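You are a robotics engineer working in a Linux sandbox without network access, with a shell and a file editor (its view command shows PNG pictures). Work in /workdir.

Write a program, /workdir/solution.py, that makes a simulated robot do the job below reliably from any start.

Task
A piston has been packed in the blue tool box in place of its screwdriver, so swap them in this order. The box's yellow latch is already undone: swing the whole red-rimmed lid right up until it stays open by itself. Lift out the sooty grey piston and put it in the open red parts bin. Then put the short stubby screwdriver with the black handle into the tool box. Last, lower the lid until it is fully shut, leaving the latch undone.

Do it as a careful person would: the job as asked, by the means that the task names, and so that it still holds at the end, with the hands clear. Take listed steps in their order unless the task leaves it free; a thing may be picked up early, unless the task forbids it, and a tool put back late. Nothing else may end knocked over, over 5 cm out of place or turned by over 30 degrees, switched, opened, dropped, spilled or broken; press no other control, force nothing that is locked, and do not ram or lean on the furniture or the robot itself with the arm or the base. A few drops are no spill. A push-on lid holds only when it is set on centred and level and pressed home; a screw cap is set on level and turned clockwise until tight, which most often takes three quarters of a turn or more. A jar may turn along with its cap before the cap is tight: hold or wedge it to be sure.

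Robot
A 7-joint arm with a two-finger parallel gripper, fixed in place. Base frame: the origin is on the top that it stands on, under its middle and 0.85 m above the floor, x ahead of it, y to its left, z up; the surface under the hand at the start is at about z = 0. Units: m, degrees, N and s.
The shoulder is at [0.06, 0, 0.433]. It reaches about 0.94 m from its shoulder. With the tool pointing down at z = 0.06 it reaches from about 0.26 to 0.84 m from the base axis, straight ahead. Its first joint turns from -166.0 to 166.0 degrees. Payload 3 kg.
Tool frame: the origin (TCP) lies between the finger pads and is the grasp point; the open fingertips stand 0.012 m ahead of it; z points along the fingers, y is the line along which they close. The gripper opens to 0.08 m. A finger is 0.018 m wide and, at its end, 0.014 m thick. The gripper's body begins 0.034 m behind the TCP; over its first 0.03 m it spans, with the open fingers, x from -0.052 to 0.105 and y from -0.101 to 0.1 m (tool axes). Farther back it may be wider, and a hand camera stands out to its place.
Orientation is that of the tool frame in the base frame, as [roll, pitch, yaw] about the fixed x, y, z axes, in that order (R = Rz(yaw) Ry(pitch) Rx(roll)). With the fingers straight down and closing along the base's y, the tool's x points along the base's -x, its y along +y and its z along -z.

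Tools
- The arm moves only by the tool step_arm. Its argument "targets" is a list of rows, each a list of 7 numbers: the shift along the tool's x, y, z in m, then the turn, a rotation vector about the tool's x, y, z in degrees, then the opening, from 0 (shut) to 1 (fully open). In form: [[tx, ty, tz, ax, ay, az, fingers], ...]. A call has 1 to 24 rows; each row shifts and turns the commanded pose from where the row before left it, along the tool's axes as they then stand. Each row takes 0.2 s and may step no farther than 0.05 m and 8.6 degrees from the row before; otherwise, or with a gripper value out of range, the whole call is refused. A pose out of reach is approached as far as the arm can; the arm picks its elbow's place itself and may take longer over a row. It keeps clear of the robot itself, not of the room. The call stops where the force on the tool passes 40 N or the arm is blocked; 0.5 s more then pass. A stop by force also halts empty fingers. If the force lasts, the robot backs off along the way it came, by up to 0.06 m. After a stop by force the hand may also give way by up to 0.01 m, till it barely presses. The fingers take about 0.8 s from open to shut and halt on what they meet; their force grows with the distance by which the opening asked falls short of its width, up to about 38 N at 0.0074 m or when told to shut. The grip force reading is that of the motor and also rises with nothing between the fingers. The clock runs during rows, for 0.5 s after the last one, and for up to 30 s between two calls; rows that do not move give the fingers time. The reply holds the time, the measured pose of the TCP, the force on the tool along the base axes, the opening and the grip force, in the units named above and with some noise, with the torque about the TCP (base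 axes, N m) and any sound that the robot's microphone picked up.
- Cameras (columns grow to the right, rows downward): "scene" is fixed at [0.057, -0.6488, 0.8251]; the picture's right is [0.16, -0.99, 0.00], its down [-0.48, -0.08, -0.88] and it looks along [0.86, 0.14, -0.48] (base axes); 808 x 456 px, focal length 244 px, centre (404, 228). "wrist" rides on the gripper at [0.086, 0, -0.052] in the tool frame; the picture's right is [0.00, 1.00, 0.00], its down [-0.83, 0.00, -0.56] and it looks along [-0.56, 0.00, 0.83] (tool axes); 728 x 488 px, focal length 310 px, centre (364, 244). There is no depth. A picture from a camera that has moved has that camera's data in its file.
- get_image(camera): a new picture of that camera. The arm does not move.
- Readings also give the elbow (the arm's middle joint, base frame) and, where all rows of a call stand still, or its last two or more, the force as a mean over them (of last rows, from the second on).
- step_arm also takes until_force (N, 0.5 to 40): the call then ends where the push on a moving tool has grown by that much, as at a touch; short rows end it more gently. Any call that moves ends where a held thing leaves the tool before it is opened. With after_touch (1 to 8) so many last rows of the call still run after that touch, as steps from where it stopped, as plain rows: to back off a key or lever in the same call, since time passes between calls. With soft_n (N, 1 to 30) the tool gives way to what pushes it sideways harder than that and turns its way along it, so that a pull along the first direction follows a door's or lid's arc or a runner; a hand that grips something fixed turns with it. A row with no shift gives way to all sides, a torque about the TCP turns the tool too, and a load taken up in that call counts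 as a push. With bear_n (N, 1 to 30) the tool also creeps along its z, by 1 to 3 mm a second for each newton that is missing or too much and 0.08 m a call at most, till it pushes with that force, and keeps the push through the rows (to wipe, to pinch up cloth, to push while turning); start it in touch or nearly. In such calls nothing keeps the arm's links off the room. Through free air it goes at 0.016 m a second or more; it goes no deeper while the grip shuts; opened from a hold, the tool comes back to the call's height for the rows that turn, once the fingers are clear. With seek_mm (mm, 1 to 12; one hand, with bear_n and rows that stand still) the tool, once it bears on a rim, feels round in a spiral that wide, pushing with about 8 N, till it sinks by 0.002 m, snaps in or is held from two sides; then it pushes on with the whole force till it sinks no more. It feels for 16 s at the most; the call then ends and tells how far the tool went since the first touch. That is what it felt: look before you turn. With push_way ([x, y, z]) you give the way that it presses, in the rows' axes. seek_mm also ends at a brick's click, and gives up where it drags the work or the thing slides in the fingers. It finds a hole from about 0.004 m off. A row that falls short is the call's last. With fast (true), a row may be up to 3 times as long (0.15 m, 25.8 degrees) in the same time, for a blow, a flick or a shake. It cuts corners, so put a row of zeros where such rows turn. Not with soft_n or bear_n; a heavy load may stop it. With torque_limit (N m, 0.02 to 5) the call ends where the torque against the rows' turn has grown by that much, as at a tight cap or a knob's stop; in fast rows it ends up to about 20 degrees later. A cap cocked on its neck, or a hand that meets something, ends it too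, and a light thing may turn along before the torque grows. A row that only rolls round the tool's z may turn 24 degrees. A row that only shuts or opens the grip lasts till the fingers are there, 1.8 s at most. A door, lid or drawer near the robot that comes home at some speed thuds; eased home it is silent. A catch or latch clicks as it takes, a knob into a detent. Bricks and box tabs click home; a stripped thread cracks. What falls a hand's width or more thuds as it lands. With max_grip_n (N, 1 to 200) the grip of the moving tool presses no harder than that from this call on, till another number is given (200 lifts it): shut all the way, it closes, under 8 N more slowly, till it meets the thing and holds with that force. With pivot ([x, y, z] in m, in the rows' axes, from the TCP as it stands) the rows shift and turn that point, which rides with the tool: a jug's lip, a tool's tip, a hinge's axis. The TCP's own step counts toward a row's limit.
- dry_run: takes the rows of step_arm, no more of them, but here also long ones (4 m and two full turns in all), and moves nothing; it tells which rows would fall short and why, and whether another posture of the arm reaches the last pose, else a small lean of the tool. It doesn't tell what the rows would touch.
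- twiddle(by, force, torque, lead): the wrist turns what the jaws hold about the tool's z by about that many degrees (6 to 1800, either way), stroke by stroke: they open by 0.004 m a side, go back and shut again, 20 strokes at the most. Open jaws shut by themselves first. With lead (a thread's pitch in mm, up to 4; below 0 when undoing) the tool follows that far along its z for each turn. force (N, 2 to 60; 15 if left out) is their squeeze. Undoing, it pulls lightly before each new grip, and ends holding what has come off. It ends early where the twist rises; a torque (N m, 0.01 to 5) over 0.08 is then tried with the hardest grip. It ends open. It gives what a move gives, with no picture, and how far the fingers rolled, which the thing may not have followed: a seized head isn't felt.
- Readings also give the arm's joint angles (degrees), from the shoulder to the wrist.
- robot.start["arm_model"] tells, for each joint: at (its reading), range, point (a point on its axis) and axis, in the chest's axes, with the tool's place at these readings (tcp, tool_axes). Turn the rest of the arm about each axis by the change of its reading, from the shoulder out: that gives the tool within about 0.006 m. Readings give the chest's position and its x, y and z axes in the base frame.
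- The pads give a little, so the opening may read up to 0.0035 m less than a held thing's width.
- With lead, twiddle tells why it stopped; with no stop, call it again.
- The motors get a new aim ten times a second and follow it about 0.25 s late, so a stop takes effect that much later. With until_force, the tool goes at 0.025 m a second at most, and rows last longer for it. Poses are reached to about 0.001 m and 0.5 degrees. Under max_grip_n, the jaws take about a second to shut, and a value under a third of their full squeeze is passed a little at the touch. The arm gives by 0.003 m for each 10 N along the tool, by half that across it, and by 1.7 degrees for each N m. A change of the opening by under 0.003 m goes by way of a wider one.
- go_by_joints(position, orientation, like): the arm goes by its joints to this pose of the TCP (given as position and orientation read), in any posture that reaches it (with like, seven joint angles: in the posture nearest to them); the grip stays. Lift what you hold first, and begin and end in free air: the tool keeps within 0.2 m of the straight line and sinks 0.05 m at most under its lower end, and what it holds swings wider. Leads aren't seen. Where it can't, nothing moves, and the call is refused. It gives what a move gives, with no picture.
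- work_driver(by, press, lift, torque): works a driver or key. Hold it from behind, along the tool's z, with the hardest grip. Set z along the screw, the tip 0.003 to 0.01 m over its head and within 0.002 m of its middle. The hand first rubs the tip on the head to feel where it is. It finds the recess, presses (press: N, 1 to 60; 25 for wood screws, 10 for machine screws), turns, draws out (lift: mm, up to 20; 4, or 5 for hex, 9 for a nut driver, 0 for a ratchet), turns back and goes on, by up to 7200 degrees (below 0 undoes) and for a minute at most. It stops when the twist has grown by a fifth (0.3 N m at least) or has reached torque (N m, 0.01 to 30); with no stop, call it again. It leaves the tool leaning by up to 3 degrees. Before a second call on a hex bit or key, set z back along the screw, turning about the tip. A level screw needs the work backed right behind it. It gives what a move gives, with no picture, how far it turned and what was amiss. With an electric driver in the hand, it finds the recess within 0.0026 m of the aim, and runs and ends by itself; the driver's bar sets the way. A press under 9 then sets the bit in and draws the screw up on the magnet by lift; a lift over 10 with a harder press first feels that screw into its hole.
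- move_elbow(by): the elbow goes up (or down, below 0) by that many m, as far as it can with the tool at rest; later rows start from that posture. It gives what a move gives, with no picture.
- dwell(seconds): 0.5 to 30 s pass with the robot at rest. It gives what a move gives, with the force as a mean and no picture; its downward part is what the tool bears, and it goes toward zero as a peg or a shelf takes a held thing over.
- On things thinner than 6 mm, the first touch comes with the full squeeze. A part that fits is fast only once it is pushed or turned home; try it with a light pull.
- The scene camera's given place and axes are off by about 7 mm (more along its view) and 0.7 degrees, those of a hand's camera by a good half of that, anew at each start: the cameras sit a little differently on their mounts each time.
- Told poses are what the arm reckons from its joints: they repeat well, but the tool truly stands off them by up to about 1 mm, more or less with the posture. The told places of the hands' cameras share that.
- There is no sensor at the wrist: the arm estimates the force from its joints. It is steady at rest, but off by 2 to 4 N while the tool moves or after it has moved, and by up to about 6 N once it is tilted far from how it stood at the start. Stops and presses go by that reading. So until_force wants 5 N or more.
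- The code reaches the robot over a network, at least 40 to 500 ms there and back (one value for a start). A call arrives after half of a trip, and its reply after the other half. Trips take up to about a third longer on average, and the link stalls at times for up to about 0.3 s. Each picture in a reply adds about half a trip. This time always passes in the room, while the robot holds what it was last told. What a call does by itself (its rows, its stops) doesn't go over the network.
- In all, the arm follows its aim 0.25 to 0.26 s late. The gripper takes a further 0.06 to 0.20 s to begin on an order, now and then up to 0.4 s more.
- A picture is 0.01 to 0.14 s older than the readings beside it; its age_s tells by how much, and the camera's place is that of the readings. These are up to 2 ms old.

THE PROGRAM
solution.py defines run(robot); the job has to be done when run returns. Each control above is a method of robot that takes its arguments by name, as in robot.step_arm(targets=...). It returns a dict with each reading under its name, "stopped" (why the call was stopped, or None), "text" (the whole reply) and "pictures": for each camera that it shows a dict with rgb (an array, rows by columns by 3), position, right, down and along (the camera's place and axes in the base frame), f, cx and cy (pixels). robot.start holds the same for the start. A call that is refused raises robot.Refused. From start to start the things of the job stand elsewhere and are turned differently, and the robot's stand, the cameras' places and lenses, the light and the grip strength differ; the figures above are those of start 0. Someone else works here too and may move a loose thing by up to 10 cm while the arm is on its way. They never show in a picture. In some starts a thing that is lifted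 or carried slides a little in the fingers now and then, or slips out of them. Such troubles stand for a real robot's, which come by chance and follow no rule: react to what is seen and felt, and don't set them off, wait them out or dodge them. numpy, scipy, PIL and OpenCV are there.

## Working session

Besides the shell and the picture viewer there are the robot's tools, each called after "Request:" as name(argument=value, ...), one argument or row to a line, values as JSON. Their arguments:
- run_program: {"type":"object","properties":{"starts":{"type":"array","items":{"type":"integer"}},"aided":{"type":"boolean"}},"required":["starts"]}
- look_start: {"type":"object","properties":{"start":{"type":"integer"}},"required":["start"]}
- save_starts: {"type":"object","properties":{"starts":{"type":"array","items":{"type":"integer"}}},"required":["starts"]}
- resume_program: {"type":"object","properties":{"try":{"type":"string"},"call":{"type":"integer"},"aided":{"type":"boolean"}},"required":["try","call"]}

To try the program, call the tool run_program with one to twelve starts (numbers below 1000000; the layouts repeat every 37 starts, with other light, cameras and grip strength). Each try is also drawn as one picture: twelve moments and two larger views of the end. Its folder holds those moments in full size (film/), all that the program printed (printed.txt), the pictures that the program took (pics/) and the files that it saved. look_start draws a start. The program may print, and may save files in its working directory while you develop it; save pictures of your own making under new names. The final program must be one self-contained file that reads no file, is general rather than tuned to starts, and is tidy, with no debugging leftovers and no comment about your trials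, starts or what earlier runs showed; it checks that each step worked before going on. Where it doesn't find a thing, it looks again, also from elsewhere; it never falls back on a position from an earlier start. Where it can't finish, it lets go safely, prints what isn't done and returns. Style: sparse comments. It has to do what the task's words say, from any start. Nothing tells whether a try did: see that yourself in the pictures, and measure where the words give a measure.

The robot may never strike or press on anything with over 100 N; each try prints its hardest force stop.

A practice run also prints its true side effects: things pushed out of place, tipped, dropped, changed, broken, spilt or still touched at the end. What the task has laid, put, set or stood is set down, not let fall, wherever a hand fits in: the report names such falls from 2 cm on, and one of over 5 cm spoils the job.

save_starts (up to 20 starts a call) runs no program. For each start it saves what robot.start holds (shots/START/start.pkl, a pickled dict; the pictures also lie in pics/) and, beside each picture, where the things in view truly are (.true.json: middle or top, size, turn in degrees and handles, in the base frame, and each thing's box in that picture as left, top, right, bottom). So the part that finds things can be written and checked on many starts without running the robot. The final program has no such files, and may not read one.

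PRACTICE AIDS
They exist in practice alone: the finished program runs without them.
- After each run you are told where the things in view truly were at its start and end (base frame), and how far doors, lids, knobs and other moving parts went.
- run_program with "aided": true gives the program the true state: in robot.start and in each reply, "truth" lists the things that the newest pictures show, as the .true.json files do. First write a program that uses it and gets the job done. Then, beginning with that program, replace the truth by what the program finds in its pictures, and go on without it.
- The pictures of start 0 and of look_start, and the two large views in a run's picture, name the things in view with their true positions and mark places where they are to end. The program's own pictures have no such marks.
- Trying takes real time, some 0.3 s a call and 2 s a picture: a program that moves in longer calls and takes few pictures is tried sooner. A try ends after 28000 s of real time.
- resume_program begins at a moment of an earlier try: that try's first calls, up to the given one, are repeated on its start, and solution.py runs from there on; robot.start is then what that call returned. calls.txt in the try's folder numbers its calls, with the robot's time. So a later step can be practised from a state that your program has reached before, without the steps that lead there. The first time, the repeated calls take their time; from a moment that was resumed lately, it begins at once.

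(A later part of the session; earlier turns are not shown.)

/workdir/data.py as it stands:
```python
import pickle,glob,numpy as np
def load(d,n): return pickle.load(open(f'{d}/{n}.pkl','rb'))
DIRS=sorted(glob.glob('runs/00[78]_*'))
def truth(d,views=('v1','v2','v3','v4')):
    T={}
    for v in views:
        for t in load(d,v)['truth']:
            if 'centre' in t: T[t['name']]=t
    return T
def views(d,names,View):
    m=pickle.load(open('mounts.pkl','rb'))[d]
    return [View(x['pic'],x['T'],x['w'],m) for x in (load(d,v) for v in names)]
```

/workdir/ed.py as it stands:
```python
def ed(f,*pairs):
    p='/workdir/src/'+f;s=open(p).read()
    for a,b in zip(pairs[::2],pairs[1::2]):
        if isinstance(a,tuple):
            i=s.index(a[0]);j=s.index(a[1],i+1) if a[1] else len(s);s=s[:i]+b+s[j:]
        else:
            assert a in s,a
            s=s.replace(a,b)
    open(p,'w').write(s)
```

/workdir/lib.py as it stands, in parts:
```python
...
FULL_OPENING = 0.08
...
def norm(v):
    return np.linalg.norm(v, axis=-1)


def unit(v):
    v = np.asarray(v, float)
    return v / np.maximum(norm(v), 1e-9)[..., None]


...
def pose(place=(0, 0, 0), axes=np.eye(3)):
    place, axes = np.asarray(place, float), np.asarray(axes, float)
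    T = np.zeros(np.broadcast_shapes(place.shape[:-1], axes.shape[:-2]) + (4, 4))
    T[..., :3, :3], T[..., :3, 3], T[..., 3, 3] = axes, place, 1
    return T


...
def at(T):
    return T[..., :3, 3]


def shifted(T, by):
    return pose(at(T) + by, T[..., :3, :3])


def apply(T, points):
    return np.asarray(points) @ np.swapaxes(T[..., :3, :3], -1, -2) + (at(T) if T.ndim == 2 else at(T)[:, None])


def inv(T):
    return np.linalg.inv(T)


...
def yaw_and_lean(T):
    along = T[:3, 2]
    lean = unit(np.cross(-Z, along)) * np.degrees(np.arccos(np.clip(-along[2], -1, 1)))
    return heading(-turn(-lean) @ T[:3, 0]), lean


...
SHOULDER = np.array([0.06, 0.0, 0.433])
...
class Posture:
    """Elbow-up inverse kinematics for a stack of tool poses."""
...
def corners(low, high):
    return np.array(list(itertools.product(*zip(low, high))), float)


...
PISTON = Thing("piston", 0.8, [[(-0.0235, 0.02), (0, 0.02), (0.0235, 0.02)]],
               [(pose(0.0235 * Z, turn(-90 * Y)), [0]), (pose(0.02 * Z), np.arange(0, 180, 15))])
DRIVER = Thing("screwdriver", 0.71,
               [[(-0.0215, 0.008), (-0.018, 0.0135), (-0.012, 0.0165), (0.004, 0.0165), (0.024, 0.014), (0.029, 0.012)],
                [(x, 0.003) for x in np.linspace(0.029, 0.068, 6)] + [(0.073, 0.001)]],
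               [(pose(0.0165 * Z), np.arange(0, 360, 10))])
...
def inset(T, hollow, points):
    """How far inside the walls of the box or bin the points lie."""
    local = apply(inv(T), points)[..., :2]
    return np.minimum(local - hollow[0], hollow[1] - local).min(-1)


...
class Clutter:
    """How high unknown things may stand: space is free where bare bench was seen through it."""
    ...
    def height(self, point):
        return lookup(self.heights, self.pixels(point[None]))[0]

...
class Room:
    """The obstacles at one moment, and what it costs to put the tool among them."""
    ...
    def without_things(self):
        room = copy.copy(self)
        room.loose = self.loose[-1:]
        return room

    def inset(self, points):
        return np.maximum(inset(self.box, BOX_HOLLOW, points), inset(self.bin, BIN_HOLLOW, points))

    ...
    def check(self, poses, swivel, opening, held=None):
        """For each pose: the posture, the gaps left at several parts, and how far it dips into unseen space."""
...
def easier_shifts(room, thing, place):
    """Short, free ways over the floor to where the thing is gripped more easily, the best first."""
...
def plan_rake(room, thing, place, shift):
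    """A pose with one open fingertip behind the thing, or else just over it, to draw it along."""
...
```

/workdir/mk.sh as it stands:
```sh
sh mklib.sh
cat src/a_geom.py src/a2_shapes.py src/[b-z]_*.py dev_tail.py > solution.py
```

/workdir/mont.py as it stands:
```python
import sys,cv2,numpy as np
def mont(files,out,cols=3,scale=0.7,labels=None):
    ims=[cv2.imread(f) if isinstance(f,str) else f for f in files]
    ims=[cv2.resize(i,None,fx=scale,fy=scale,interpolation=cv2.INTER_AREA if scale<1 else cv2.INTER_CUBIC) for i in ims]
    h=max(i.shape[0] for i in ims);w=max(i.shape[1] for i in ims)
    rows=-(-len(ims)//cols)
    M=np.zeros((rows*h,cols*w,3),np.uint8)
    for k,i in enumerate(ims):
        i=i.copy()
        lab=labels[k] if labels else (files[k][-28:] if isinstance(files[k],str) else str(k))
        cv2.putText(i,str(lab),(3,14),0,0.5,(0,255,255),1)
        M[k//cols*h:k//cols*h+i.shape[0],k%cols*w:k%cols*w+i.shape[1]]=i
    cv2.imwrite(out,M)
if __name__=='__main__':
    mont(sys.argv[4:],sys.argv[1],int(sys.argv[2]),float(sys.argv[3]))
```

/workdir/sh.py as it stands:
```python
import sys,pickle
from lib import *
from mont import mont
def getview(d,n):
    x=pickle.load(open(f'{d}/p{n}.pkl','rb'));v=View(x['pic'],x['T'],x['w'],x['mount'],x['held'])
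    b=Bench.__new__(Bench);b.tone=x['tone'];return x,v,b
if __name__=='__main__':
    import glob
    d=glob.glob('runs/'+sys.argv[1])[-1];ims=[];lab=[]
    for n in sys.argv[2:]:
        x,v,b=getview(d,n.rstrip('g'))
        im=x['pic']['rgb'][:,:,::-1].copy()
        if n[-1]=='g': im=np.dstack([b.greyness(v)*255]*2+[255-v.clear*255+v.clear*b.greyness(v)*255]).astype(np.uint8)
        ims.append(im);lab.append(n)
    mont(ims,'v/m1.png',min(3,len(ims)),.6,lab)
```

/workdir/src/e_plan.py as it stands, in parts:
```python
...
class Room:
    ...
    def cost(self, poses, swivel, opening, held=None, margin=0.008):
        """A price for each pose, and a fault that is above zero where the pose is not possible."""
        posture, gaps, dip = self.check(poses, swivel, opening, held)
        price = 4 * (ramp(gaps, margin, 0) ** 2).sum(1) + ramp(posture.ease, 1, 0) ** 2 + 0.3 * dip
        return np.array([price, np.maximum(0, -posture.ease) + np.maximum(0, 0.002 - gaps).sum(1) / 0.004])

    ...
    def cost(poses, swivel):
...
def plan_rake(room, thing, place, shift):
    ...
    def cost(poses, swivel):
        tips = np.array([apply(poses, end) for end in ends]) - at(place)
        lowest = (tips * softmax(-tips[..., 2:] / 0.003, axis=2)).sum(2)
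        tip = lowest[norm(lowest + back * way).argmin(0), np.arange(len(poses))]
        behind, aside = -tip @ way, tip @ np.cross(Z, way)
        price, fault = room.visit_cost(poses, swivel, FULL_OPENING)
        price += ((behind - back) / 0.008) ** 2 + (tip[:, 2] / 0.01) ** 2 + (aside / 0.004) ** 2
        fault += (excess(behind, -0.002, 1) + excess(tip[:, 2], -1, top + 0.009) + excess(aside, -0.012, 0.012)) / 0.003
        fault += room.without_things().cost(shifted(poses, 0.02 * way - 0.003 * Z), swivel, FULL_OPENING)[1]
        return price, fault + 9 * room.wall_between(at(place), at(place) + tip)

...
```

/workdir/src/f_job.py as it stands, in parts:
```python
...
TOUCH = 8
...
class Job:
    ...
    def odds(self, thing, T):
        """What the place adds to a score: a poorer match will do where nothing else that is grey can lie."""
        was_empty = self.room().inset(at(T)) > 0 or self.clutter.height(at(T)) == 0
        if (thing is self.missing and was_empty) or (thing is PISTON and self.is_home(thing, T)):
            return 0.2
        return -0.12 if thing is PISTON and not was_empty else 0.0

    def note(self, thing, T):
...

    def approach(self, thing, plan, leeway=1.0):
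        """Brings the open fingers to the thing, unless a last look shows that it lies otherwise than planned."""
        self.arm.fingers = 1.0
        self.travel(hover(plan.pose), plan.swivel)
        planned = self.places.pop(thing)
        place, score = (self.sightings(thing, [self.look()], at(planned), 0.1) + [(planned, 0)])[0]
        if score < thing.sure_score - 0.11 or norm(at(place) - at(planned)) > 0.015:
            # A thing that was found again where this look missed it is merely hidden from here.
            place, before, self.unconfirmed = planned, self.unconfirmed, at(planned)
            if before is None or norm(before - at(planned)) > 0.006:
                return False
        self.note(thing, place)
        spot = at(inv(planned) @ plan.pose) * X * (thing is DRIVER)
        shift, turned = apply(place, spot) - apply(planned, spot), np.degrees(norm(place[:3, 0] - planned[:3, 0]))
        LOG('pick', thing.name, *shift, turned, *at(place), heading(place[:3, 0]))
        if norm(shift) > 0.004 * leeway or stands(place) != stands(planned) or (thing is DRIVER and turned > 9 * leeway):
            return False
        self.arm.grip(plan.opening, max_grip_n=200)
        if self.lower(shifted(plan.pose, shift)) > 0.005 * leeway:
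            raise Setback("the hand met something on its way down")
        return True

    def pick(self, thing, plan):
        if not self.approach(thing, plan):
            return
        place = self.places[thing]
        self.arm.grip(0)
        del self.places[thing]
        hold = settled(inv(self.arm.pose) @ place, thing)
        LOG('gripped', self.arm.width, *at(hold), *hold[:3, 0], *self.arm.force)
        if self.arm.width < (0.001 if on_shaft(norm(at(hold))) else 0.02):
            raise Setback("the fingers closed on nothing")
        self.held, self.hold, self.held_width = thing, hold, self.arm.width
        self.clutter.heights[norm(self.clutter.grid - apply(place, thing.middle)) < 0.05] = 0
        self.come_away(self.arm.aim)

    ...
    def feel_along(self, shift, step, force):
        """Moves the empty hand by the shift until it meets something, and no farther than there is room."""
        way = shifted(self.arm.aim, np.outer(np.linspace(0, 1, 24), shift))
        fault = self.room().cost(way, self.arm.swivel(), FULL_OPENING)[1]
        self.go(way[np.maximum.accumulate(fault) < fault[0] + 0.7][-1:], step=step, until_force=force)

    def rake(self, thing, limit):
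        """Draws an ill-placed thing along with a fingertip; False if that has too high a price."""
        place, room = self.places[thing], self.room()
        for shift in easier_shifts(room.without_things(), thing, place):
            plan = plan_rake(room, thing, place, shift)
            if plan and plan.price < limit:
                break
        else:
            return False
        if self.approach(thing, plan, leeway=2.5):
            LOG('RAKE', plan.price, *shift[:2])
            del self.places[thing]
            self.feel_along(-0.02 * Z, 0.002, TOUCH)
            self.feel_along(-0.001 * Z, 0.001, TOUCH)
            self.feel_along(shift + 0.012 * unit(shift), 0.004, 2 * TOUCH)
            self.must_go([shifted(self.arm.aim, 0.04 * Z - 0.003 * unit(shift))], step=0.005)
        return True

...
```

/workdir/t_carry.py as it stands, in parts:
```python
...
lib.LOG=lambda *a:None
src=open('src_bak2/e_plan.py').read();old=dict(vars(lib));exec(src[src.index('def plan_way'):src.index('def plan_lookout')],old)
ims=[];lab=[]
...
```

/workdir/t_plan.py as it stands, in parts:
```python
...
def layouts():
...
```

```bash
cd /workdir && cat > t_rake.py <<'E'
import lib,sys,time
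from lib import *
from t_plan import layouts
lib.LOG=lambda *a:None
B,N,S=layouts()[30]
cl=Clutter(at(B));cl.heights[:]=0
def report(p,room,place,shift):
    if p is None: return 'NONE'
    way=unit(shift);out=[]
    for side in (1,-1):
        c=apply(p.pose,corners((-0.009, side*p.opening/2, 0.012), (0.009, side*(p.opening/2+.014), 0.012)))
        k=c[:,2].argmin();r=c[k]-at(place);out.append('z%.0f behind%.0f aside%.0f'%(1000*c[k,2],-1000*r@way,1000*r@np.cross(Z,way)))
    P=Posture(p.pose,p.swivel);y,l=yaw_and_lean(p.pose)
    return 'price %.1f sw %.0f yaw %.0f lean %.0f ease %.2f j2 %.0f | %s | gaps %s'%(p.price,p.swivel,y,norm(l),P.ease[0],P.joints[0,1],' | '.join(out),(room.check(p.pose[None],p.swivel,p.opening)[1][0]*1000).round())
for lid in (100,0):
  for extra in (0,0.006,0.012):
    place=shifted(S,extra*unit((at(S)-SHOULDER)*[1,1,0])+[-.001,-.0015,0])
    room=Room(B,lid,N,cl,{DRIVER:place})
    for shift in list(easier_shifts(room.without_things(),DRIVER,place))[:1]:
        for k in range(2): print(lid,extra,shift.round(2),report(plan_rake(room,DRIVER,place,shift),room,place,shift))
E
python t_rake.py
```

```text
100 0 [-0.07  0.07  0.  ] price 12.4 sw 0 yaw 61 lean 31 ease 0.00 j2 89 | z6 behind-70 aside30 | z39 behind12 aside-1 | gaps [  61.    8.   11. 3030.   30.    8.]
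100 0 [-0.07  0.07  0.  ] price 12.9 sw 0 yaw 70 lean 32 ease 0.02 j2 90 | z4 behind-64 aside43 | z39 behind12 aside0 | gaps [  72.   13.    8. 3039.   30.    8.]
100 0.006 [-0.08  0.07  0.  ] price 18.6 sw -8 yaw -104 lean 34 ease 0.06 j2 91 | z41 behind7 aside0 | z5 behind-67 aside47 | gaps [  70.    8.    9. 3096.   30.    8.]
100 0.006 [-0.08  0.07  0.  ] price 18.2 sw -8 yaw -110 lean 32 ease 0.01 j2 90 | z40 behind7 aside1 | z11 behind-74 aside39 | gaps [  65.    8.   22. 3013.   30.    8.]
100 0.012 [-0.08  0.08  0.  ] price 22.4 sw -7 yaw 75 lean 34 ease 0.00 j2 91 | z5 behind-70 aside49 | z40 behind1 aside-1 | gaps [  79.    8.    9. 3081.   30.    7.]
100 0.012 [-0.08  0.08  0.  ] price 21.6 sw -7 yaw 66 lean 32 ease 0.00 j2 90 | z7 behind-78 aside37 | z40 behind2 aside-0 | gaps [  66.    7.   14. 3020.   30.    7.]
0 0 [-0.07  0.07  0.  ] price 11.4 sw -19 yaw 147 lean 61 ease 0.03 j2 89 | z37 behind16 aside2 | z62 behind-15 aside-83 | gaps [  63.    6.   71. 2924.   30.    8.]
0 0 [-0.07  0.07  0.  ] price 11.0 sw -19 yaw -44 lean 66 ease 0.01 j2 89 | z75 behind-7 aside-82 | z37 behind17 aside1 | gaps [  52.    6.   10. 2926.   30.    8.]
0 0.006 [-0.08  0.07  0.  ] price 16.7 sw -25 yaw 154 lean 59 ease 0.00 j2 90 | z39 behind12 aside2 | z57 behind-21 aside-84 | gaps [  60.    6.   78. 2921.   30.    8.]
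0 0.006 [-0.08  0.07  0.  ] price 16.6 sw 42 yaw -36 lean 61 ease 0.01 j2 93 | z70 behind-12 aside-85 | z41 behind13 aside1 | gaps [  54.    7.   20. 2894.   30.   10.]
0 0.012 [-0.08  0.08  0.  ] price 19.8 sw -29 yaw -38 lean 63 ease 0.01 j2 91 | z70 behind-20 aside-84 | z41 behind7 aside1 | gaps [  56.    6.   11. 2915.   30.    9.]
0 0.012 [-0.08  0.08  0.  ] price 21.5 sw 24 yaw -19 lean 53 ease 0.01 j2 90 | z49 behind-37 aside-79 | z41 behind7 aside3 | gaps [  65.    5.   23. 2941.   30.    8.]
```

```bash
cd /workdir && cat > e.py <<'E'
from ed import ed
ed('e_plan.py',
'''        fault += room.without_things().cost(shifted(poses, 0.02 * way - 0.003 * Z), swivel, FULL_OPENING)[1]
''','''        sink = np.outer(np.maximum(0.003, tip[:, 2] - top + 0.006), Z)
        fault += room.without_things().cost(shifted(poses, 0.02 * way - sink), swivel, FULL_OPENING)[1]
''')
ed('f_job.py','self.feel_along(-0.02 * Z, 0.002, TOUCH)','self.feel_along(0.007 * unit(shift) - 0.02 * Z, 0.002, TOUCH)')
E
python e.py; sh mk.sh; python t_rake.py | head -6
grep -E 'look|grey' runs/046_start1051/log.txt | sed -n 14,62p | cut -c1-140
```

```text
100 0 [-0.07  0.07  0.  ] price 15.9 sw -13 yaw 84 lean 31 ease 0.00 j2 90 | z19 behind-62 aside63 | z39 behind7 aside2 | gaps [  89.    7.   37. 2962.   30.    7.]
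100 0 [-0.07  0.07  0.  ] price 16.3 sw -14 yaw 85 lean 31 ease 0.02 j2 90 | z20 behind-60 aside67 | z39 behind6 aside3 | gaps [  93.    7.   40. 2960.   30.    8.]
100 0.006 [-0.08  0.07  0.  ] price 22.9 sw -14 yaw 89 lean 33 ease 0.00 j2 91 | z19 behind-65 aside66 | z41 behind1 aside2 | gaps [ 102.    8.   38. 2997.   30.    8.]
100 0.006 [-0.08  0.07  0.  ] price 23.5 sw -14 yaw 91 lean 34 ease 0.01 j2 91 | z18 behind-63 aside69 | z40 behind0 aside3 | gaps [ 103.    9.   35. 3028.   30.    8.]
100 0.012 [-0.08  0.08  0.  ] price 27.4 sw -13 yaw -92 lean 33 ease 0.01 j2 91 | z41 behind-4 aside0 | z18 behind-66 aside67 | gaps [  80.    7.   36. 2998.   30.    9.]
100 0.012 [-0.08  0.08  0.  ] price 27.3 sw -14 yaw 88 lean 34 ease 0.03 j2 91 | z17 behind-66 aside69 | z41 behind-4 aside2 | gaps [ 100.    8.   33. 3021.   30.    9.]
102 look 11 0.4511 -0.0033 0.1742 86.1
102   grey piston 0.4508 -0.0036 0.0275 9.0 0.88 | 0.4487 -0.0039 0.0240 76.2 0.75 |
144 look 12 0.7265 0.2140 0.3042 68.1
147 look 13 0.6414 0.1617 0.3035 68.1
152 look 14 0.4505 -0.0161 0.3002 89.5
157 look 15 0.7220 0.1005 0.3035 89.3
157   grey piston 0.6665 0.0072 0.0200 3.3 0.76 | 0.6654 0.0073 0.0235 -33.3 0.73 | 0.5244 0.1576 0.0235 -33.3 0.35 |
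157   grey screwdriver 0.6606 0.0054 0.0165 4.6 0.70 | 0.6823 0.0086 0.0165 -156.7 0.42 | 0.5785 -0.0114 0.0165 98.5 0.36 |
157   grey screwdriver 0.6603 0.0053 0.0165 5.8 0.70 | 0.6800 0.0088 0.0165 40.4 0.39 | 0.5790 -0.0088 0.0165 100.6 0.37 |
161 look 16 0.6669 0.0686 0.3035 89.4
161   grey piston 0.6665 0.0075 0.0200 1.8 0.75 | 0.6627 0.0067 0.0235 3.3 0.66 |
161   grey screwdriver 0.6623 0.0066 0.0165 2.0 0.69 | 0.6519 0.0110 0.0165 126.7 0.38 |
161   grey screwdriver 0.6710 0.0070 0.0165 175.7 0.69 | 0.5772 -0.0009 0.0165 101.9 0.37 | 0.5690 -0.0142 0.0165 91.2 0.37 |
166 look 17 0.4514 0.0656 0.3039 89.4
166   grey piston 0.6674 0.0071 0.0200 -2.7 0.70 | 0.6658 0.0075 0.0235 -6.3 0.69 | 0.5197 -0.1523 0.0200 -0.6000 0.51 |
166   grey screwdriver 0.6705 0.0062 0.0165 5.3 0.65 | 0.6933 0.0076 0.0165 -162.9 0.45 |
166   grey screwdriver 0.6801 0.0073 0.0165 175.1 0.65 | 0.6942 0.0077 0.0165 -162.9 0.44 |
173 look 18 0.7043 0.2185 0.3036 89.3
173   grey piston 0.6659 -0.0013 0.0200 -3.0 0.82 | 0.6686 0.0003 0.0235 -30.0 0.67 | 0.6572 0.1061 0.0240 88.2 0.56 |
173   grey screwdriver 0.6691 0.0018 0.0165 -177.9 0.72 | 0.6532 0.1094 0.0205 -112.1 0.58 |
173   grey screwdriver 0.6690 0.0018 0.0165 -177.9 0.72 | 0.6540 0.1104 0.0205 -113.3 0.58 |
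177 look 19 0.6577 0.1673 0.3033 89.3
177   grey piston 0.6668 0.0086 0.0200 0.6000 0.72 | 0.6632 0.0092 0.0235 33.3 0.53 | 0.6547 0.0990 0.0275 -24.0 0.43 |
177   grey screwdriver 0.6715 0.0043 0.0165 174.1 0.72 | 0.6851 0.0081 0.0165 -155.6 0.41 |
181 look 20 0.7717 0.0611 0.3041 89.3
181   grey piston 0.6651 0.0070 0.0235 21.3 0.77 | 0.6663 0.0070 0.0200 0.9000 0.73 | 0.5361 0.1500 0.0235 -33.3 0.49 |
181   grey screwdriver 0.6574 0.0073 0.0165 6.3 0.67 | 0.6784 0.0076 0.0165 -165.3 0.42 | 0.5642 -0.0624 0.0205 -166.8 0.29 |
181   grey screwdriver 0.6573 0.0068 0.0165 7.5 0.67 | 0.6771 0.0075 0.0165 -165.0 0.44 | 0.5622 -0.0643 0.0165 -168.6 0.29 |
186 look 21 0.7342 0.2622 0.3045 89.3
186   grey piston 0.6583 0.1114 0.0240 87.3 0.58 | 0.6528 0.1129 0.0275 32.7 0.55 | 0.5225 0.1590 0.0200 117.9 0.46 |
191 look 22 0.5541 0.2833 0.3046 89.4
191   grey piston 0.2908 0.1438 0.0200 94.2 0.63 | 0.3028 0.1450 0.0235 -3.3 0.57 | 0.3748 0.1463 0.0200 93.3 0.52 |
196 look 23 0.2915 0.2045 0.3033 89.4
196   grey piston 0.3101 0.1488 0.0200 93.9 0.63 | 0.1932 0.1718 0.0200 177.3 0.54 | 0.3932 0.1576 0.0200 3.9 0.50 |
199 look 24 0.3343 0.2461 0.3033 89.3
199   grey piston 0.3057 0.1460 0.0200 94.5 0.63 | 0.3973 0.1538 0.0200 90.9 0.57 | 0.1988 0.1674 0.0200 92.1 0.55 |
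203 look 25 0.3985 0.2146 0.3037 89.3
203   grey piston 0.3011 0.1479 0.0200 94.2 0.61 | 0.3918 0.1541 0.0200 93.6 0.53 | 0.3509 0.1513 0.0200 95.7 0.44 |
209 look 26 0.2162 0.2562 0.3038 89.3
209   grey piston 0.1968 0.1712 0.0200 178.2 0.56 | 0.2020 0.1733 0.0235 -16.2 0.50 | 0.1140 0.2038 0.0235 25.5 0.40 |
216 look 27 0.3602 -0.0161 0.3042 29.5
216   grey piston 0.3128 0.1673 0.0200 3.9 0.89 | 0.3096 0.1633 0.0235 -13.2 0.62 | 0.1680 0.1529 0.0200 177.3 0.58 |
221 look 28 0.3570 0.2110 0.3036 44.2
221   grey piston 0.3076 0.1470 0.0200 94.2 0.64 | 0.4001 0.1541 0.0200 95.1 0.54 | 0.1993 0.1668 0.0200 91.5 0.51 |
226 look 29 0.2441 0.2367 0.3035 44.1
226   grey piston 0.1956 0.1718 0.0200 180.0 0.56 | 0.1188 0.0523 0.0200 89.4 0.47 | 0.2002 0.1745 0.0235 13.5 0.45 |
235 look 30 0.5942 -0.0550 0.3039 44.5
235   grey piston 0.6679 0.0085 0.0200 1.8 0.78 | 0.6694 0.0052 0.0235 -33.3 0.70 | 0.4043 -0.1578 0.0200 -0.9000 0.37 |
235   grey screwdriver 0.6790 0.0125 0.0165 -175.5 0.65 | 0.7452 0.0465 0.0205 178.8 0.48 | 0.6546 0.0104 0.0165 18.0 0.42 |
```

Request:
run_program(
  starts=[215,1066],
  aided=true,
)

```text
start 215: the program ran to its end; ended at 376 s after 143 calls; force stops 0; side effects: none; picture: runs/047_start215/film.png
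truly, at the start (base frame, m): tool box lid middle [0.392, -0.386, 0.096], turned to -0.0 degrees (shut 0.0, open 100.0); parts bin top [0.731, -0.421, 0.004], turned -149.0 degrees; stubby screwdriver middle [0.61, -0.677, 0.017], turned 23.0 degrees; degreaser bottle trigger middle [0.375, 0.034, 0.18], turned to -0.0 degrees (shut 0.0, open 20.0); measuring jug middle [0.544, -0.12, 0.073], turned -25.0 degrees; degreaser bottle middle [0.403, 0.021, 0.112], turned -25.0 degrees; new air filter middle [0.424, -0.212, 0.027], turned -41.0 degrees; new spark plug middle [0.311, -0.085, 0.044], turned -45.0 degrees; clear organiser cover middle [0.392, -0.387, 0.118], turned to -0.0 degrees (shut 0.0, open 85.0); spark plug stand middle [0.311, -0.085, 0.011], turned -45.0 degrees; lid middle [0.778, -0.057, 0.216], turned -35.0 degrees; kitchen scale tare button middle [0.572, -0.001, 0.019], slid to -0.0 (shut 0.0, open 0.002); open grease tin middle [0.53, -0.304, 0.018], turned -45.0 degrees; bottom right small-parts cabinet drawer middle [0.524, 0.247, 0.449], slid to 0.0 (shut 0.0, open 0.125); left red clip middle [0.36, -0.453, 0.104], turned to -0.0 degrees (shut 0.0, open 80.0); blue tool box middle [0.389, -0.389, 0.044], turned -45.0 degrees
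truly, at the end (base frame, m): tool box lid middle [0.391, -0.389, 0.096], turned to -0.0 degrees (shut 0.0, open 100.0); sooty piston middle [0.743, -0.356, 0.028], turned 123.0 degrees; clear organiser cover middle [0.392, -0.39, 0.118], turned to -0.0 degrees (shut 0.0, open 85.0); left red clip middle [0.359, -0.455, 0.104], turned to -0.0 degrees (shut 0.0, open 80.0); yellow latch middle [0.308, -0.442, 0.102], turned to 79.1 degrees (shut 0.0, open 80.0); right red clip middle [0.394, -0.49, 0.104], turned to -0.0 degrees (shut 0.0, open 80.0); blue tool box middle [0.388, -0.391, 0.044], turned -46.0 degrees; open grease tin middle [0.53, -0.304, 0.018], turned -45.0 degrees; new air filter middle [0.424, -0.212, 0.027], turned -41.0 degrees; measuring jug middle [0.544, -0.12, 0.073], turned -25.0 degrees; new spark plug middle [0.311, -0.085, 0.044], turned -45.0 degrees; spark plug stand middle [0.311, -0.085, 0.011], turned -45.0 degrees; parts bin middle [0.731, -0.421, 0.063], turned -149.0 degrees
truly, parts that move: tool box lid turns from 0 (shut) to 100 (open) degrees: -0 at the start, -0 to 100 on the way, -0 at the end; degreaser bottle trigger turns from 0 (shut) to 20 (open) degrees: -0 at the start, -0 to -0 on the way, -0 at the end; clear organiser cover turns from 0 (shut) to 85 (open) degrees: -0 at the start, -0 to 0.4 on the way, -0 at the end; kitchen scale tare button slides from 0 (shut) to 2 (open) mm: -0 at the start, -0 to -0 on the way, -0 at the end; bottom right small-parts cabinet drawer slides from 0 (shut) to 125 (open) mm: 0 at the start, 0 to 0 on the way, 0 at the end; left red clip turns from 0 (shut) to 80 (open) degrees: -0 at the start, -0 to -0 on the way, -0 at the end; yellow latch turns from 0 (shut) to 80 (open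) degrees: 79.8 at the start, 76.1 to 80 on the way, 79.1 at the end; right red clip turns from 0 (shut) to 80 (open) degrees: -0 at the start, -0 to -0 on the way, -0 at the end

start 1066: the program ran to its end; ended at 567 s after 211 calls; force stops 0; side effects: none; picture: runs/047_start1066/film.png
truly, at the start (base frame, m): tool box lid middle [0.392, -0.386, 0.096], turned to -0.0 degrees (shut 0.0, open 100.0); parts bin top [0.731, -0.421, 0.004], turned -149.0 degrees; stubby screwdriver middle [0.61, -0.677, 0.017], turned 23.0 degrees; clear organiser cover middle [0.393, -0.387, 0.118], turned to -0.0 degrees (shut 0.0, open 85.0); yellow latch middle [0.309, -0.44, 0.102], turned to 79.8 degrees (shut 0.0, open 80.0); left red clip middle [0.36, -0.452, 0.104], turned to -0.0 degrees (shut 0.0, open 80.0); right red clip middle [0.395, -0.488, 0.104], turned to -0.0 degrees (shut 0.0, open 80.0); blue tool box middle [0.389, -0.389, 0.044], turned -45.0 degrees; new air filter middle [0.424, -0.212, 0.027], turned -41.0 degrees; new spark plug middle [0.311, -0.085, 0.044], turned -45.0 degrees; degreaser bottle trigger middle [0.375, 0.034, 0.18], turned to -0.0 degrees (shut 0.0, open 20.0); open grease tin middle [0.53, -0.304, 0.018], turned -45.0 degrees
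truly, at the end (base frame, m): tool box lid middle [0.389, -0.387, 0.096], turned to -0.0 degrees (shut 0.0, open 100.0); sooty piston middle [0.667, -0.406, 0.028], turned -67.0 degrees; parts bin top [0.731, -0.421, 0.004], turned -149.0 degrees; clear organiser cover middle [0.39, -0.388, 0.118], turned to -0.0 degrees (shut 0.0, open 85.0); left red clip middle [0.357, -0.453, 0.104], turned to -0.0 degrees (shut 0.0, open 80.0); yellow latch middle [0.306, -0.44, 0.102], turned to 79.1 degrees (shut 0.0, open 80.0); right red clip middle [0.392, -0.488, 0.104], turned to -0.0 degrees (shut 0.0, open 80.0); blue tool box middle [0.387, -0.389, 0.044], turned -46.0 degrees; new air filter middle [0.424, -0.212, 0.027], turned -41.0 degrees; open grease tin middle [0.53, -0.304, 0.018], turned -45.0 degrees; measuring jug middle [0.545, -0.12, 0.073], turned -25.0 degrees; new spark plug middle [0.311, -0.085, 0.044], turned -45.0 degrees; spark plug stand middle [0.311, -0.085, 0.011], turned -45.0 degrees; parts bin middle [0.731, -0.421, 0.063], turned -149.0 degrees
truly, parts that move: tool box lid turns from 0 (shut) to 100 (open) degrees: -0 at the start, -0 to 100 on the way, -0 at the end; clear organiser cover turns from 0 (shut) to 85 (open) degrees: -0 at the start, -0 to 0.4 on the way, -0 at the end; yellow latch turns from 0 (shut) to 80 (open) degrees: 79.8 at the start, 78.1 to 79.8 on the way, 79.1 at the end; left red clip turns from 0 (shut) to 80 (open) degrees: -0 at the start, -0 to -0 on the way, -0 at the end; right red clip turns from 0 (shut) to 80 (open) degrees: -0 at the start, -0 to -0 on the way, -0 at the end; degreaser bottle trigger turns from 0 (shut) to 20 (open) degrees: -0 at the start, -0 to -0 on the way, -0 at the end; kitchen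 scale tare button slides from 0 (shut) to 2 (open) mm: -0 at the start, -0 to -0 on the way, -0 at the end
```

```bash
cd /workdir && python sm.py 047; for s in 215 1066; do grep -E 'truth stubby|RAKE|STOP|^stopped|^out of|wrist_force' runs/047_start$s/log.txt | cut -c1-120 | awk '/RAKE/{f=1} f' | uniq -f1 | head -40; done; python sh.py 046_start1051 15 15g 16 16g 27 27g
```

```text
047_start215 pick-p@11[-0.8 -3.1 0] w39.6 put.78(-1 -0 0.5) pick-s@14(moved 7 10°)[0.4 -0.1 9] short(-2 2 1 F-1 1 -1) RAKE 18.2 -0.0700 0.0700 STOP@206:clock: 206.5 pick-s@16(moved 7 10°)[0.9 -1.0 9] short(-0 2 2 F-1 1 -1) RAKE 17.2 -0.0700 0.0700 pick-s@19[-1.9 -1.7 2] w36.2 put.76(-0 1 -0.0) 
047_start1066 pick-p@11[-1.7 -2.2 0] w39.6 put.81(-3 -0 0.4) STOP@167:clock: 166.9 pick-s@14(moved 6 7°)[0.4 -1.5 6] RAKE 18.7 -0.0700 0.0700 STOP@210:clock: 209.6 pick-s@16[-0.8 -1.4 -1] RAKE 16.5 -0.0700 0.0700 STOP@256:clock: 255.8 pick-s@18(moved 5 6°)[-0.3 -1.0 5] RAKE 12.5 -0.0700 0.0700 STOP@300:clock: 299.8 pick-s@20(moved 7 9°)[0.7 -0.5 8] short(-1 3 1 F0 2 0) RAKE 13.6 -0.0700 0.0700 STOP@350:clock: 349.7 pick-s@22(moved 6 7°)[0.5 -0.5 6] RAKE 12.7 -0.0700 0.0700 pick-s@24(moved 6 6°)[0.8 -2.0 -2] RAKE 1.4 -0.0500 0.0600 pick-s@27[-1.0 -1.2 -6] w35.6 put.80(0 1 0.0) STOP@521:clock: 521.2 short(1 -1 3 F-2 -0 2) 
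204 RAKE 18.2 -0.0700 0.0700
206 STOP clock: 206.5
wrist_force: [-2.0, 0.4, 0.3]
stopped in row 11: the force on the tool changed by as much as was asked; the commanded pose now lies on the row's line,
223    truth stubby screwdriver [0.586, -0.687, 0.016] 22.0 0
258 RAKE 17.2 -0.0700 0.0700
282    truth stubby screwdriver [0.572, -0.632, 0.016] 2.0 166
321    truth stubby screwdriver [0.376, -0.407, 0.164] 54.0 149
345    truth stubby screwdriver [0.375, -0.407, 0.02] 49.0 166
376    truth stubby screwdriver [0.375, -0.408, 0.02] 49.0 166
208 RAKE 18.7 -0.0700 0.0700
210 STOP clock: 209.6
wrist_force: [-0.9, 1.6, 2.6]
out of reach, approached as far as the arm can: row 3 (row 3: joint 2 at its end (1 is at the shoulder); short by 0.003 
225    truth stubby screwdriver [0.586, -0.687, 0.016] 23.0 0
253 RAKE 16.5 -0.0700 0.0700
256 STOP clock: 255.8
wrist_force: [0.0, 1.9, 2.1]
stopped in row 8: the force on the tool changed by as much as was asked; the commanded pose now lies on the row's line, 
269    truth stubby screwdriver [0.588, -0.685, 0.016] 34.0 0
298 RAKE 12.5 -0.0700 0.0700
300 STOP clock: 299.8
wrist_force: [-0.6, -0.1, 1.8]
stopped in row 7: the force on the tool changed by as much as was asked; the commanded pose now lies on the row's line, 
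317    truth stubby screwdriver [0.587, -0.685, 0.016] 31.0 0
348 RAKE 13.6 -0.0700 0.0700
350 STOP clock: 349.7
wrist_force: [1.6, 2.1, -1.2]
out of reach, approached as far as the arm can: row 4 (row 4: the arm is stretched; short by 0.003 m and 0.0 degrees)
367    truth stubby screwdriver [0.587, -0.685, 0.016] 31.0 0
398 RAKE 12.7 -0.0700 0.0700
420    truth stubby screwdriver [0.577, -0.664, 0.017] 49.0 78
452 RAKE 1.4 -0.0500 0.0600
470    truth stubby screwdriver [0.564, -0.614, 0.018] -55.0 114
513    truth stubby screwdriver [0.373, -0.405, 0.16] 51.0 114
521 STOP clock: 521.2
wrist_force: [-2.2, -0.5, 2.3]
stopped in row 9: the force on the tool changed by as much as was asked; the commanded pose now lies on the row's line, 
537    truth stubby screwdriver [0.373, -0.407, 0.022] 51.0 114
567    truth stubby screwdriver [0.372, -0.407, 0.022] 51.0 114
```

View /workdir/v/m1.png

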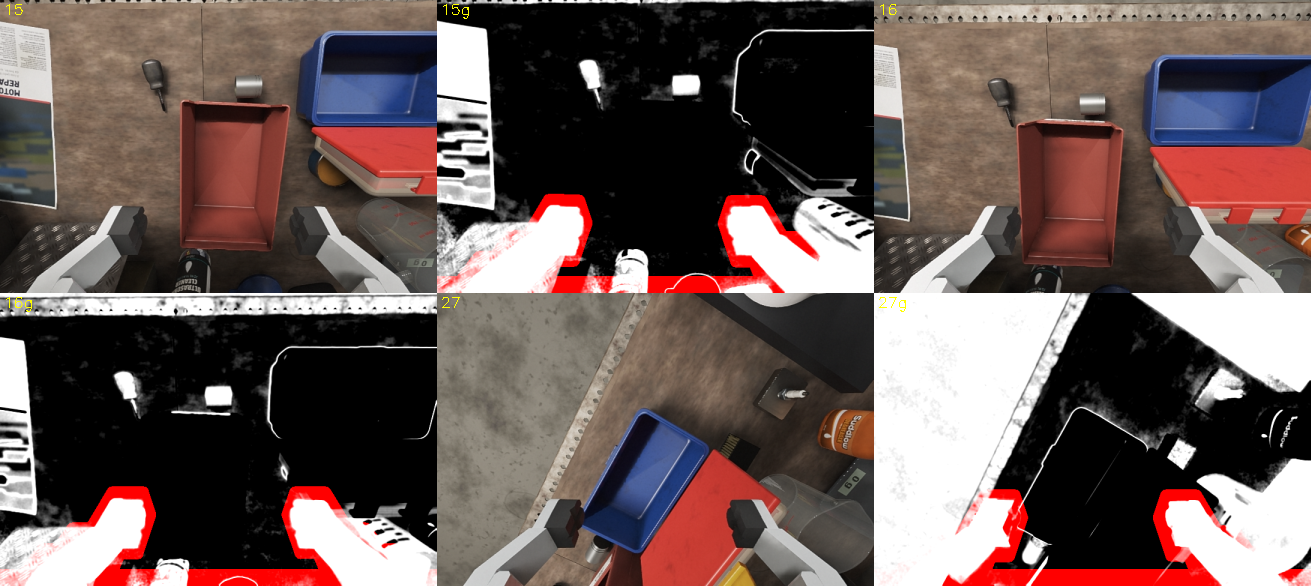

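```bash
cd /workdir && grep -n -A22 'def odds' src/f_job.py | head -40; cat > e.py <<'E'
from ed import ed
ed('f_job.py',
'''    def approach(self, thing, plan, leeway=1.0):
        """Brings the open fingers to the thing, unless''','''    def approach(self, thing, plan, spot, leeway=1.0):
        """Brings the open fingers to that spot of the thing, unless''',
'''        spot = at(inv(planned) @ plan.pose) * X * (thing is DRIVER)
''','',
'''        if not self.approach(thing, plan):
''','''        if not self.approach(thing, plan, at(inv(self.places[thing]) @ plan.pose) * X * (thing is DRIVER)):
''',
'self.approach(thing, plan, leeway=2.5)','self.approach(thing, plan, np.zeros(3), leeway=2.5)',
'self.feel_along(-0.001 * Z, 0.001, TOUCH)','self.feel_along(0.001 * unit(shift) - 0.002 * Z, 0.001, TOUCH)',
'''        return -0.12 if thing is PISTON and not was_empty else 0.0
''','''        if thing is DRIVER or inside:
            return 0.0
        return 0.06 if was_empty else -0.12
''',
'''        was_empty = self.room().inset(at(T)) > 0 or self.clutter.height(at(T)) == 0
''','''        inside = self.room().inset(at(T)) > 0
        was_empty = inside or self.clutter.height(at(T)) == 0
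''')
E
python e.py; sh mk.sh
```

```text
209:    def odds(self, thing, T):
210-        """What the place adds to a score: a poorer match will do where nothing else that is grey can lie."""
211-        was_empty = self.room().inset(at(T)) > 0 or self.clutter.height(at(T)) == 0
212-        if (thing is self.missing and was_empty) or (thing is PISTON and self.is_home(thing, T)):
213-            return 0.2
214-        return -0.12 if thing is PISTON and not was_empty else 0.0
215-
216-    def note(self, thing, T):
217-        self.places[thing], self.last_seen[thing] = T, at(T)
218-
219-    def locate(self, thing):
220-        for aside in ((0, 0, 0), (0.04, -0.04, 0)):
221-            ruled_out = []
222-            for point in [self.last_seen[thing], at(self.box), at(self.bin), *apply(self.box, TOUR)]:
223-                for T, score in self.sightings(thing, [self.look_at(point + aside)], point, 0.3)[:3]:
224-                    if score < thing.sure_score or norm((at(T) - point)[:2]) > 0.05:
225-                        if any(norm(at(T) - place) < 0.03 for place in ruled_out):
226-                            continue
227-                        ruled_out.append(at(T))
228-                        T, score = (self.sightings(thing, [self.look_at(at(T) + aside)], at(T), 0.1) + [(T, 0)])[0]
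229-                    if score >= thing.sure_score:
230-                        return self.note(thing, T)
231-            self.missing = thing
```

Request:
run_program(
  starts=[215,1066,104],
  aided=true,
)

```text
start 215: the program ran to its end; ended at 431 s after 167 calls; force stops 0; side effects: none; picture: runs/048_start215/film.png
truly, at the start (base frame, m): tool box lid middle [0.392, -0.386, 0.096], turned to -0.0 degrees (shut 0.0, open 100.0); parts bin top [0.731, -0.421, 0.004], turned -149.0 degrees; stubby screwdriver middle [0.61, -0.677, 0.017], turned 23.0 degrees; degreaser bottle trigger middle [0.375, 0.034, 0.18], turned to -0.0 degrees (shut 0.0, open 20.0); measuring jug middle [0.544, -0.12, 0.073], turned -25.0 degrees; degreaser bottle middle [0.403, 0.021, 0.112], turned -25.0 degrees; new air filter middle [0.424, -0.212, 0.027], turned -41.0 degrees; new spark plug middle [0.311, -0.085, 0.044], turned -45.0 degrees; clear organiser cover middle [0.392, -0.387, 0.118], turned to -0.0 degrees (shut 0.0, open 85.0); spark plug stand middle [0.311, -0.085, 0.011], turned -45.0 degrees; lid middle [0.778, -0.057, 0.216], turned -35.0 degrees; kitchen scale tare button middle [0.572, -0.001, 0.019], slid to -0.0 (shut 0.0, open 0.002); open grease tin middle [0.53, -0.304, 0.018], turned -45.0 degrees; bottom right small-parts cabinet drawer middle [0.524, 0.247, 0.449], slid to 0.0 (shut 0.0, open 0.125); left red clip middle [0.36, -0.453, 0.104], turned to -0.0 degrees (shut 0.0, open 80.0); blue tool box middle [0.389, -0.389, 0.044], turned -45.0 degrees
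truly, at the end (base frame, m): tool box lid middle [0.39, -0.39, 0.096], turned to -0.0 degrees (shut 0.0, open 100.0); sooty piston middle [0.75, -0.369, 0.028], turned 112.0 degrees; clear organiser cover middle [0.391, -0.391, 0.118], turned to -0.0 degrees (shut 0.0, open 85.0); left red clip middle [0.357, -0.456, 0.104], turned to 0.0 degrees (shut 0.0, open 80.0); yellow latch middle [0.306, -0.443, 0.102], turned to 79.2 degrees (shut 0.0, open 80.0); right red clip middle [0.392, -0.492, 0.104], turned to 0.0 degrees (shut 0.0, open 80.0); blue tool box middle [0.387, -0.393, 0.044], turned -46.0 degrees; open grease tin middle [0.53, -0.304, 0.018], turned -45.0 degrees; new air filter middle [0.424, -0.212, 0.027], turned -41.0 degrees; measuring jug middle [0.544, -0.12, 0.073], turned -25.0 degrees; new spark plug middle [0.311, -0.085, 0.044], turned -45.0 degrees; spark plug stand middle [0.311, -0.085, 0.011], turned -45.0 degrees; parts bin middle [0.731, -0.422, 0.063], turned -149.0 degrees
truly, parts that move: tool box lid turns from 0 (shut) to 100 (open) degrees: -0 at the start, -0 to 100 on the way, -0 at the end; degreaser bottle trigger turns from 0 (shut) to 20 (open) degrees: -0 at the start, -0 to -0 on the way, -0 at the end; clear organiser cover turns from 0 (shut) to 85 (open) degrees: -0 at the start, -0 to 0.4 on the way, -0 at the end; kitchen scale tare button slides from 0 (shut) to 2 (open) mm: -0 at the start, -0 to -0 on the way, -0 at the end; bottom right small-parts cabinet drawer slides from 0 (shut) to 125 (open) mm: 0 at the start, 0 to 0 on the way, 0 at the end; left red clip turns from 0 (shut) to 80 (open) degrees: -0 at the start, -0 to -0 on the way, 0 at the end; yellow latch turns from 0 (shut) to 80 (open) degrees: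 79.8 at the start, 78 to 80 on the way, 79.2 at the end; right red clip turns from 0 (shut) to 80 (open) degrees: -0 at the start, -0 to -0 on the way, 0 at the end

start 1066: the program ran to its end; ended at 425 s after 173 calls; force stops 0; side effects: none; picture: runs/048_start1066/film.png
truly, at the start (base frame, m): tool box lid middle [0.392, -0.386, 0.096], turned to -0.0 degrees (shut 0.0, open 100.0); parts bin top [0.731, -0.421, 0.004], turned -149.0 degrees; stubby screwdriver middle [0.61, -0.677, 0.017], turned 23.0 degrees; clear organiser cover middle [0.393, -0.387, 0.118], turned to -0.0 degrees (shut 0.0, open 85.0); yellow latch middle [0.309, -0.44, 0.102], turned to 79.8 degrees (shut 0.0, open 80.0); left red clip middle [0.36, -0.452, 0.104], turned to -0.0 degrees (shut 0.0, open 80.0); right red clip middle [0.395, -0.488, 0.104], turned to -0.0 degrees (shut 0.0, open 80.0); blue tool box middle [0.389, -0.389, 0.044], turned -45.0 degrees; new air filter middle [0.424, -0.212, 0.027], turned -41.0 degrees; new spark plug middle [0.311, -0.085, 0.044], turned -45.0 degrees; degreaser bottle trigger middle [0.375, 0.034, 0.18], turned to -0.0 degrees (shut 0.0, open 20.0); open grease tin middle [0.53, -0.304, 0.018], turned -45.0 degrees
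truly, at the end (base frame, m): tool box lid middle [0.388, -0.387, 0.096], turned to -0.0 degrees (shut 0.0, open 100.0); sooty piston middle [0.751, -0.381, 0.028], turned 135.0 degrees; parts bin top [0.731, -0.421, 0.004], turned -149.0 degrees; clear organiser cover middle [0.389, -0.388, 0.118], turned to -0.0 degrees (shut 0.0, open 85.0); left red clip middle [0.356, -0.453, 0.104], turned to 0.0 degrees (shut 0.0, open 80.0); yellow latch middle [0.305, -0.44, 0.101], turned to 78.5 degrees (shut 0.0, open 80.0); right red clip middle [0.391, -0.488, 0.104], turned to 0.0 degrees (shut 0.0, open 80.0); blue tool box middle [0.386, -0.389, 0.044], turned -45.0 degrees; new air filter middle [0.424, -0.212, 0.027], turned -41.0 degrees; open grease tin middle [0.53, -0.304, 0.018], turned -45.0 degrees; measuring jug middle [0.545, -0.12, 0.073], turned -25.0 degrees; new spark plug middle [0.311, -0.085, 0.044], turned -45.0 degrees; spark plug stand middle [0.311, -0.085, 0.011], turned -45.0 degrees; parts bin middle [0.731, -0.421, 0.063], turned -149.0 degrees
truly, parts that move: tool box lid turns from 0 (shut) to 100 (open) degrees: -0 at the start, -0 to 100 on the way, -0 at the end; clear organiser cover turns from 0 (shut) to 85 (open) degrees: -0 at the start, -0 to 0.4 on the way, -0 at the end; yellow latch turns from 0 (shut) to 80 (open) degrees: 79.8 at the start, 78.3 to 79.8 on the way, 78.5 at the end; left red clip turns from 0 (shut) to 80 (open) degrees: -0 at the start, -0 to -0 on the way, 0 at the end; right red clip turns from 0 (shut) to 80 (open) degrees: -0 at the start, -0 to -0 on the way, 0 at the end; degreaser bottle trigger turns from 0 (shut) to 20 (open) degrees: -0 at the start, -0 to -0 on the way, -0 at the end; kitchen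 scale tare button slides from 0 (shut) to 2 (open) mm: -0 at the start, -0 to -0 on the way, -0 at the end

start 104: the program ran to its end; ended at 355 s after 140 calls; force stops 0; side effects: none; picture: runs/048_start104/film.png
truly, at the start (base frame, m): tool box lid middle [0.392, -0.386, 0.096], turned to -0.0 degrees (shut 0.0, open 100.0); stubby screwdriver middle [0.61, -0.677, 0.017], turned 23.0 degrees; clear organiser cover middle [0.393, -0.387, 0.118], turned to -0.0 degrees (shut 0.0, open 85.0); yellow latch middle [0.309, -0.44, 0.102], turned to 79.8 degrees (shut 0.0, open 80.0); left red clip middle [0.36, -0.452, 0.104], turned to -0.0 degrees (shut 0.0, open 80.0); right red clip middle [0.395, -0.488, 0.104], turned to -0.0 degrees (shut 0.0, open 80.0); blue tool box middle [0.389, -0.389, 0.044], turned -45.0 degrees; new air filter middle [0.424, -0.212, 0.027], turned -41.0 degrees; new spark plug middle [0.311, -0.085, 0.044], turned -45.0 degrees
truly, at the end (base frame, m): tool box lid middle [0.388, -0.384, 0.096], turned to -0.0 degrees (shut 0.0, open 100.0); sooty piston middle [0.741, -0.363, 0.028], turned 139.0 degrees; clear organiser cover middle [0.389, -0.385, 0.118], turned to -0.0 degrees (shut 0.0, open 85.0); left red clip middle [0.357, -0.45, 0.104], turned to 0.0 degrees (shut 0.0, open 80.0); yellow latch middle [0.305, -0.437, 0.102], turned to 79.6 degrees (shut 0.0, open 80.0); right red clip middle [0.392, -0.485, 0.104], turned to 0.0 degrees (shut 0.0, open 80.0); blue tool box middle [0.386, -0.386, 0.044], turned -45.0 degrees; new air filter middle [0.424, -0.212, 0.027], turned -41.0 degrees; open grease tin middle [0.53, -0.304, 0.018], turned -45.0 degrees; measuring jug middle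 [0.545, -0.12, 0.073], turned -25.0 degrees; new spark plug middle [0.311, -0.085, 0.044], turned -45.0 degrees; spark plug stand middle [0.311, -0.085, 0.011], turned -45.0 degrees; parts bin middle [0.731, -0.421, 0.063], turned -149.0 degrees
truly, parts that move: tool box lid turns from 0 (shut) to 100 (open) degrees: -0 at the start, -0 to 100 on the way, -0 at the end; clear organiser cover turns from 0 (shut) to 85 (open) degrees: -0 at the start, -0 to 0.4 on the way, -0 at the end; yellow latch turns from 0 (shut) to 80 (open) degrees: 79.8 at the start, 78.7 to 80 on the way, 79.6 at the end; left red clip turns from 0 (shut) to 80 (open) degrees: -0 at the start, -0 to -0 on the way, 0 at the end; right red clip turns from 0 (shut) to 80 (open) degrees: -0 at the start, -0 to -0 on the way, 0 at the end; kitchen scale tare button slides from 0 (shut) to 2 (open) mm: -0 at the start, -0 to -0 on the way, -0 at the end; degreaser bottle trigger turns from 0 (shut) to 20 (open) degrees: -0 at the start, -0 to -0 on the way, -0 at the end
```

```bash
cd /workdir && python sm.py 048; for s in 215 1066 104; do grep -E 'truth stubby|RAKE|^stopped|^out of' runs/048_start$s/log.txt | cut -c1-100 | awk '/RAKE/{f=1} f' | uniq -f1 | head -14; done
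```

```text
048_start104 pick-p@11[-2.0 0.7 0] w39.4 put.80(-1 -0 0.4) pick-s@14(moved 2 8°)[0.8 2.4 7] RAKE 15.4 -0.0700 0.0700 STOP@192:clock: 192.4 pick-s@16[-0.4 0.9 -4] RAKE 5.8 -0.0600 0.0600 pick-s@18[-0.6 0.5 -0] w38.7 put.80(0 1 0.3) 
048_start215 pick-p@11[-0.9 -2.5 0] w39.2 put.79(-1 -0 0.2) pick-s@14(moved 1 11°)[0.5 -1.1 10] RAKE 17.0 -0.0700 0.0700 STOP@192:clock: 192.0 pick-s@16(moved 1 12°)[1.1 -1.1 11] RAKE 15.3 -0.0700 0.0700 STOP@245:clock: 245.4 way40.8@16 pick-s@20[0.1 -0.3 -6] RAKE 2.6 -0.0600 0.0500 pick-s@22[-1.1 -1.0 1] w35.2 put.79(0 1 0.1) 
048_start1066 pick-p@11[-2.4 -2.2 0] w0.0 SETBACK:the fingers closed on pick-p@15[-1.8 -1.5 0] w43.6 put.78(3 -0 -0.5) short(1 -1 3 F-2 -1 4) pick-s@18[-0.6 -1.5 -1] RAKE 16.0 -0.0700 0.0700 STOP@236:clock: 235.6 pick-s@20[-0.8 0.0 -7] RAKE 3.0 -0.0500 0.0600 pick-s@22(moved 2 7°)[0.5 -0.6 0] RAKE 2.0 -0.0600 0.0500 pick-s@25[-1.3 -1.6 1] w35.0 put.75(0 2 -0.1) 
189 RAKE 17.0 -0.0700 0.0700
stopped in row 9: the force on the tool changed by as much as was asked; the commanded pose now lies
209    truth stubby screwdriver [0.586, -0.687, 0.016] 27.0 0
243 RAKE 15.3 -0.0700 0.0700
stopped in row 7: the force on the tool changed by as much as was asked; the commanded pose now lies
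269    truth stubby screwdriver [0.574, -0.664, 0.017] 42.0 78
323 RAKE 2.6 -0.0600 0.0500
341    truth stubby screwdriver [0.555, -0.617, 0.016] -43.0 166
379    truth stubby screwdriver [0.371, -0.406, 0.159] 47.0 156
400    truth stubby screwdriver [0.372, -0.406, 0.02] 46.0 166
431    truth stubby screwdriver [0.372, -0.408, 0.02] 46.0 166
233 RAKE 16.0 -0.0700 0.0700
stopped in row 8: the force on the tool changed by as much as was asked; the commanded pose now lies
251    truth stubby screwdriver [0.582, -0.666, 0.017] 58.0 78
275 RAKE 3.0 -0.0500 0.0600
287    truth stubby screwdriver [0.579, -0.662, 0.017] 50.0 78
316 RAKE 2.0 -0.0600 0.0500
334    truth stubby screwdriver [0.553, -0.609, 0.016] -39.0 166
375    truth stubby screwdriver [0.373, -0.405, 0.159] 44.0 159
396    truth stubby screwdriver [0.373, -0.406, 0.02] 43.0 166
425    truth stubby screwdriver [0.37, -0.406, 0.02] 44.0 166
190 RAKE 15.4 -0.0700 0.0700
stopped in row 9: the force on the tool changed by as much as was asked; the commanded pose now lies
214    truth stubby screwdriver [0.581, -0.674, 0.018] 30.0 42
242 RAKE 5.8 -0.0600 0.0600
254    truth stubby screwdriver [0.577, -0.66, 0.018] 5.0 42
302    truth stubby screwdriver [0.373, -0.395, 0.171] 71.0 31
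326    truth stubby screwdriver [0.37, -0.394, 0.022] 70.0 42
355    truth stubby screwdriver [0.368, -0.393, 0.022] 70.0 42
```

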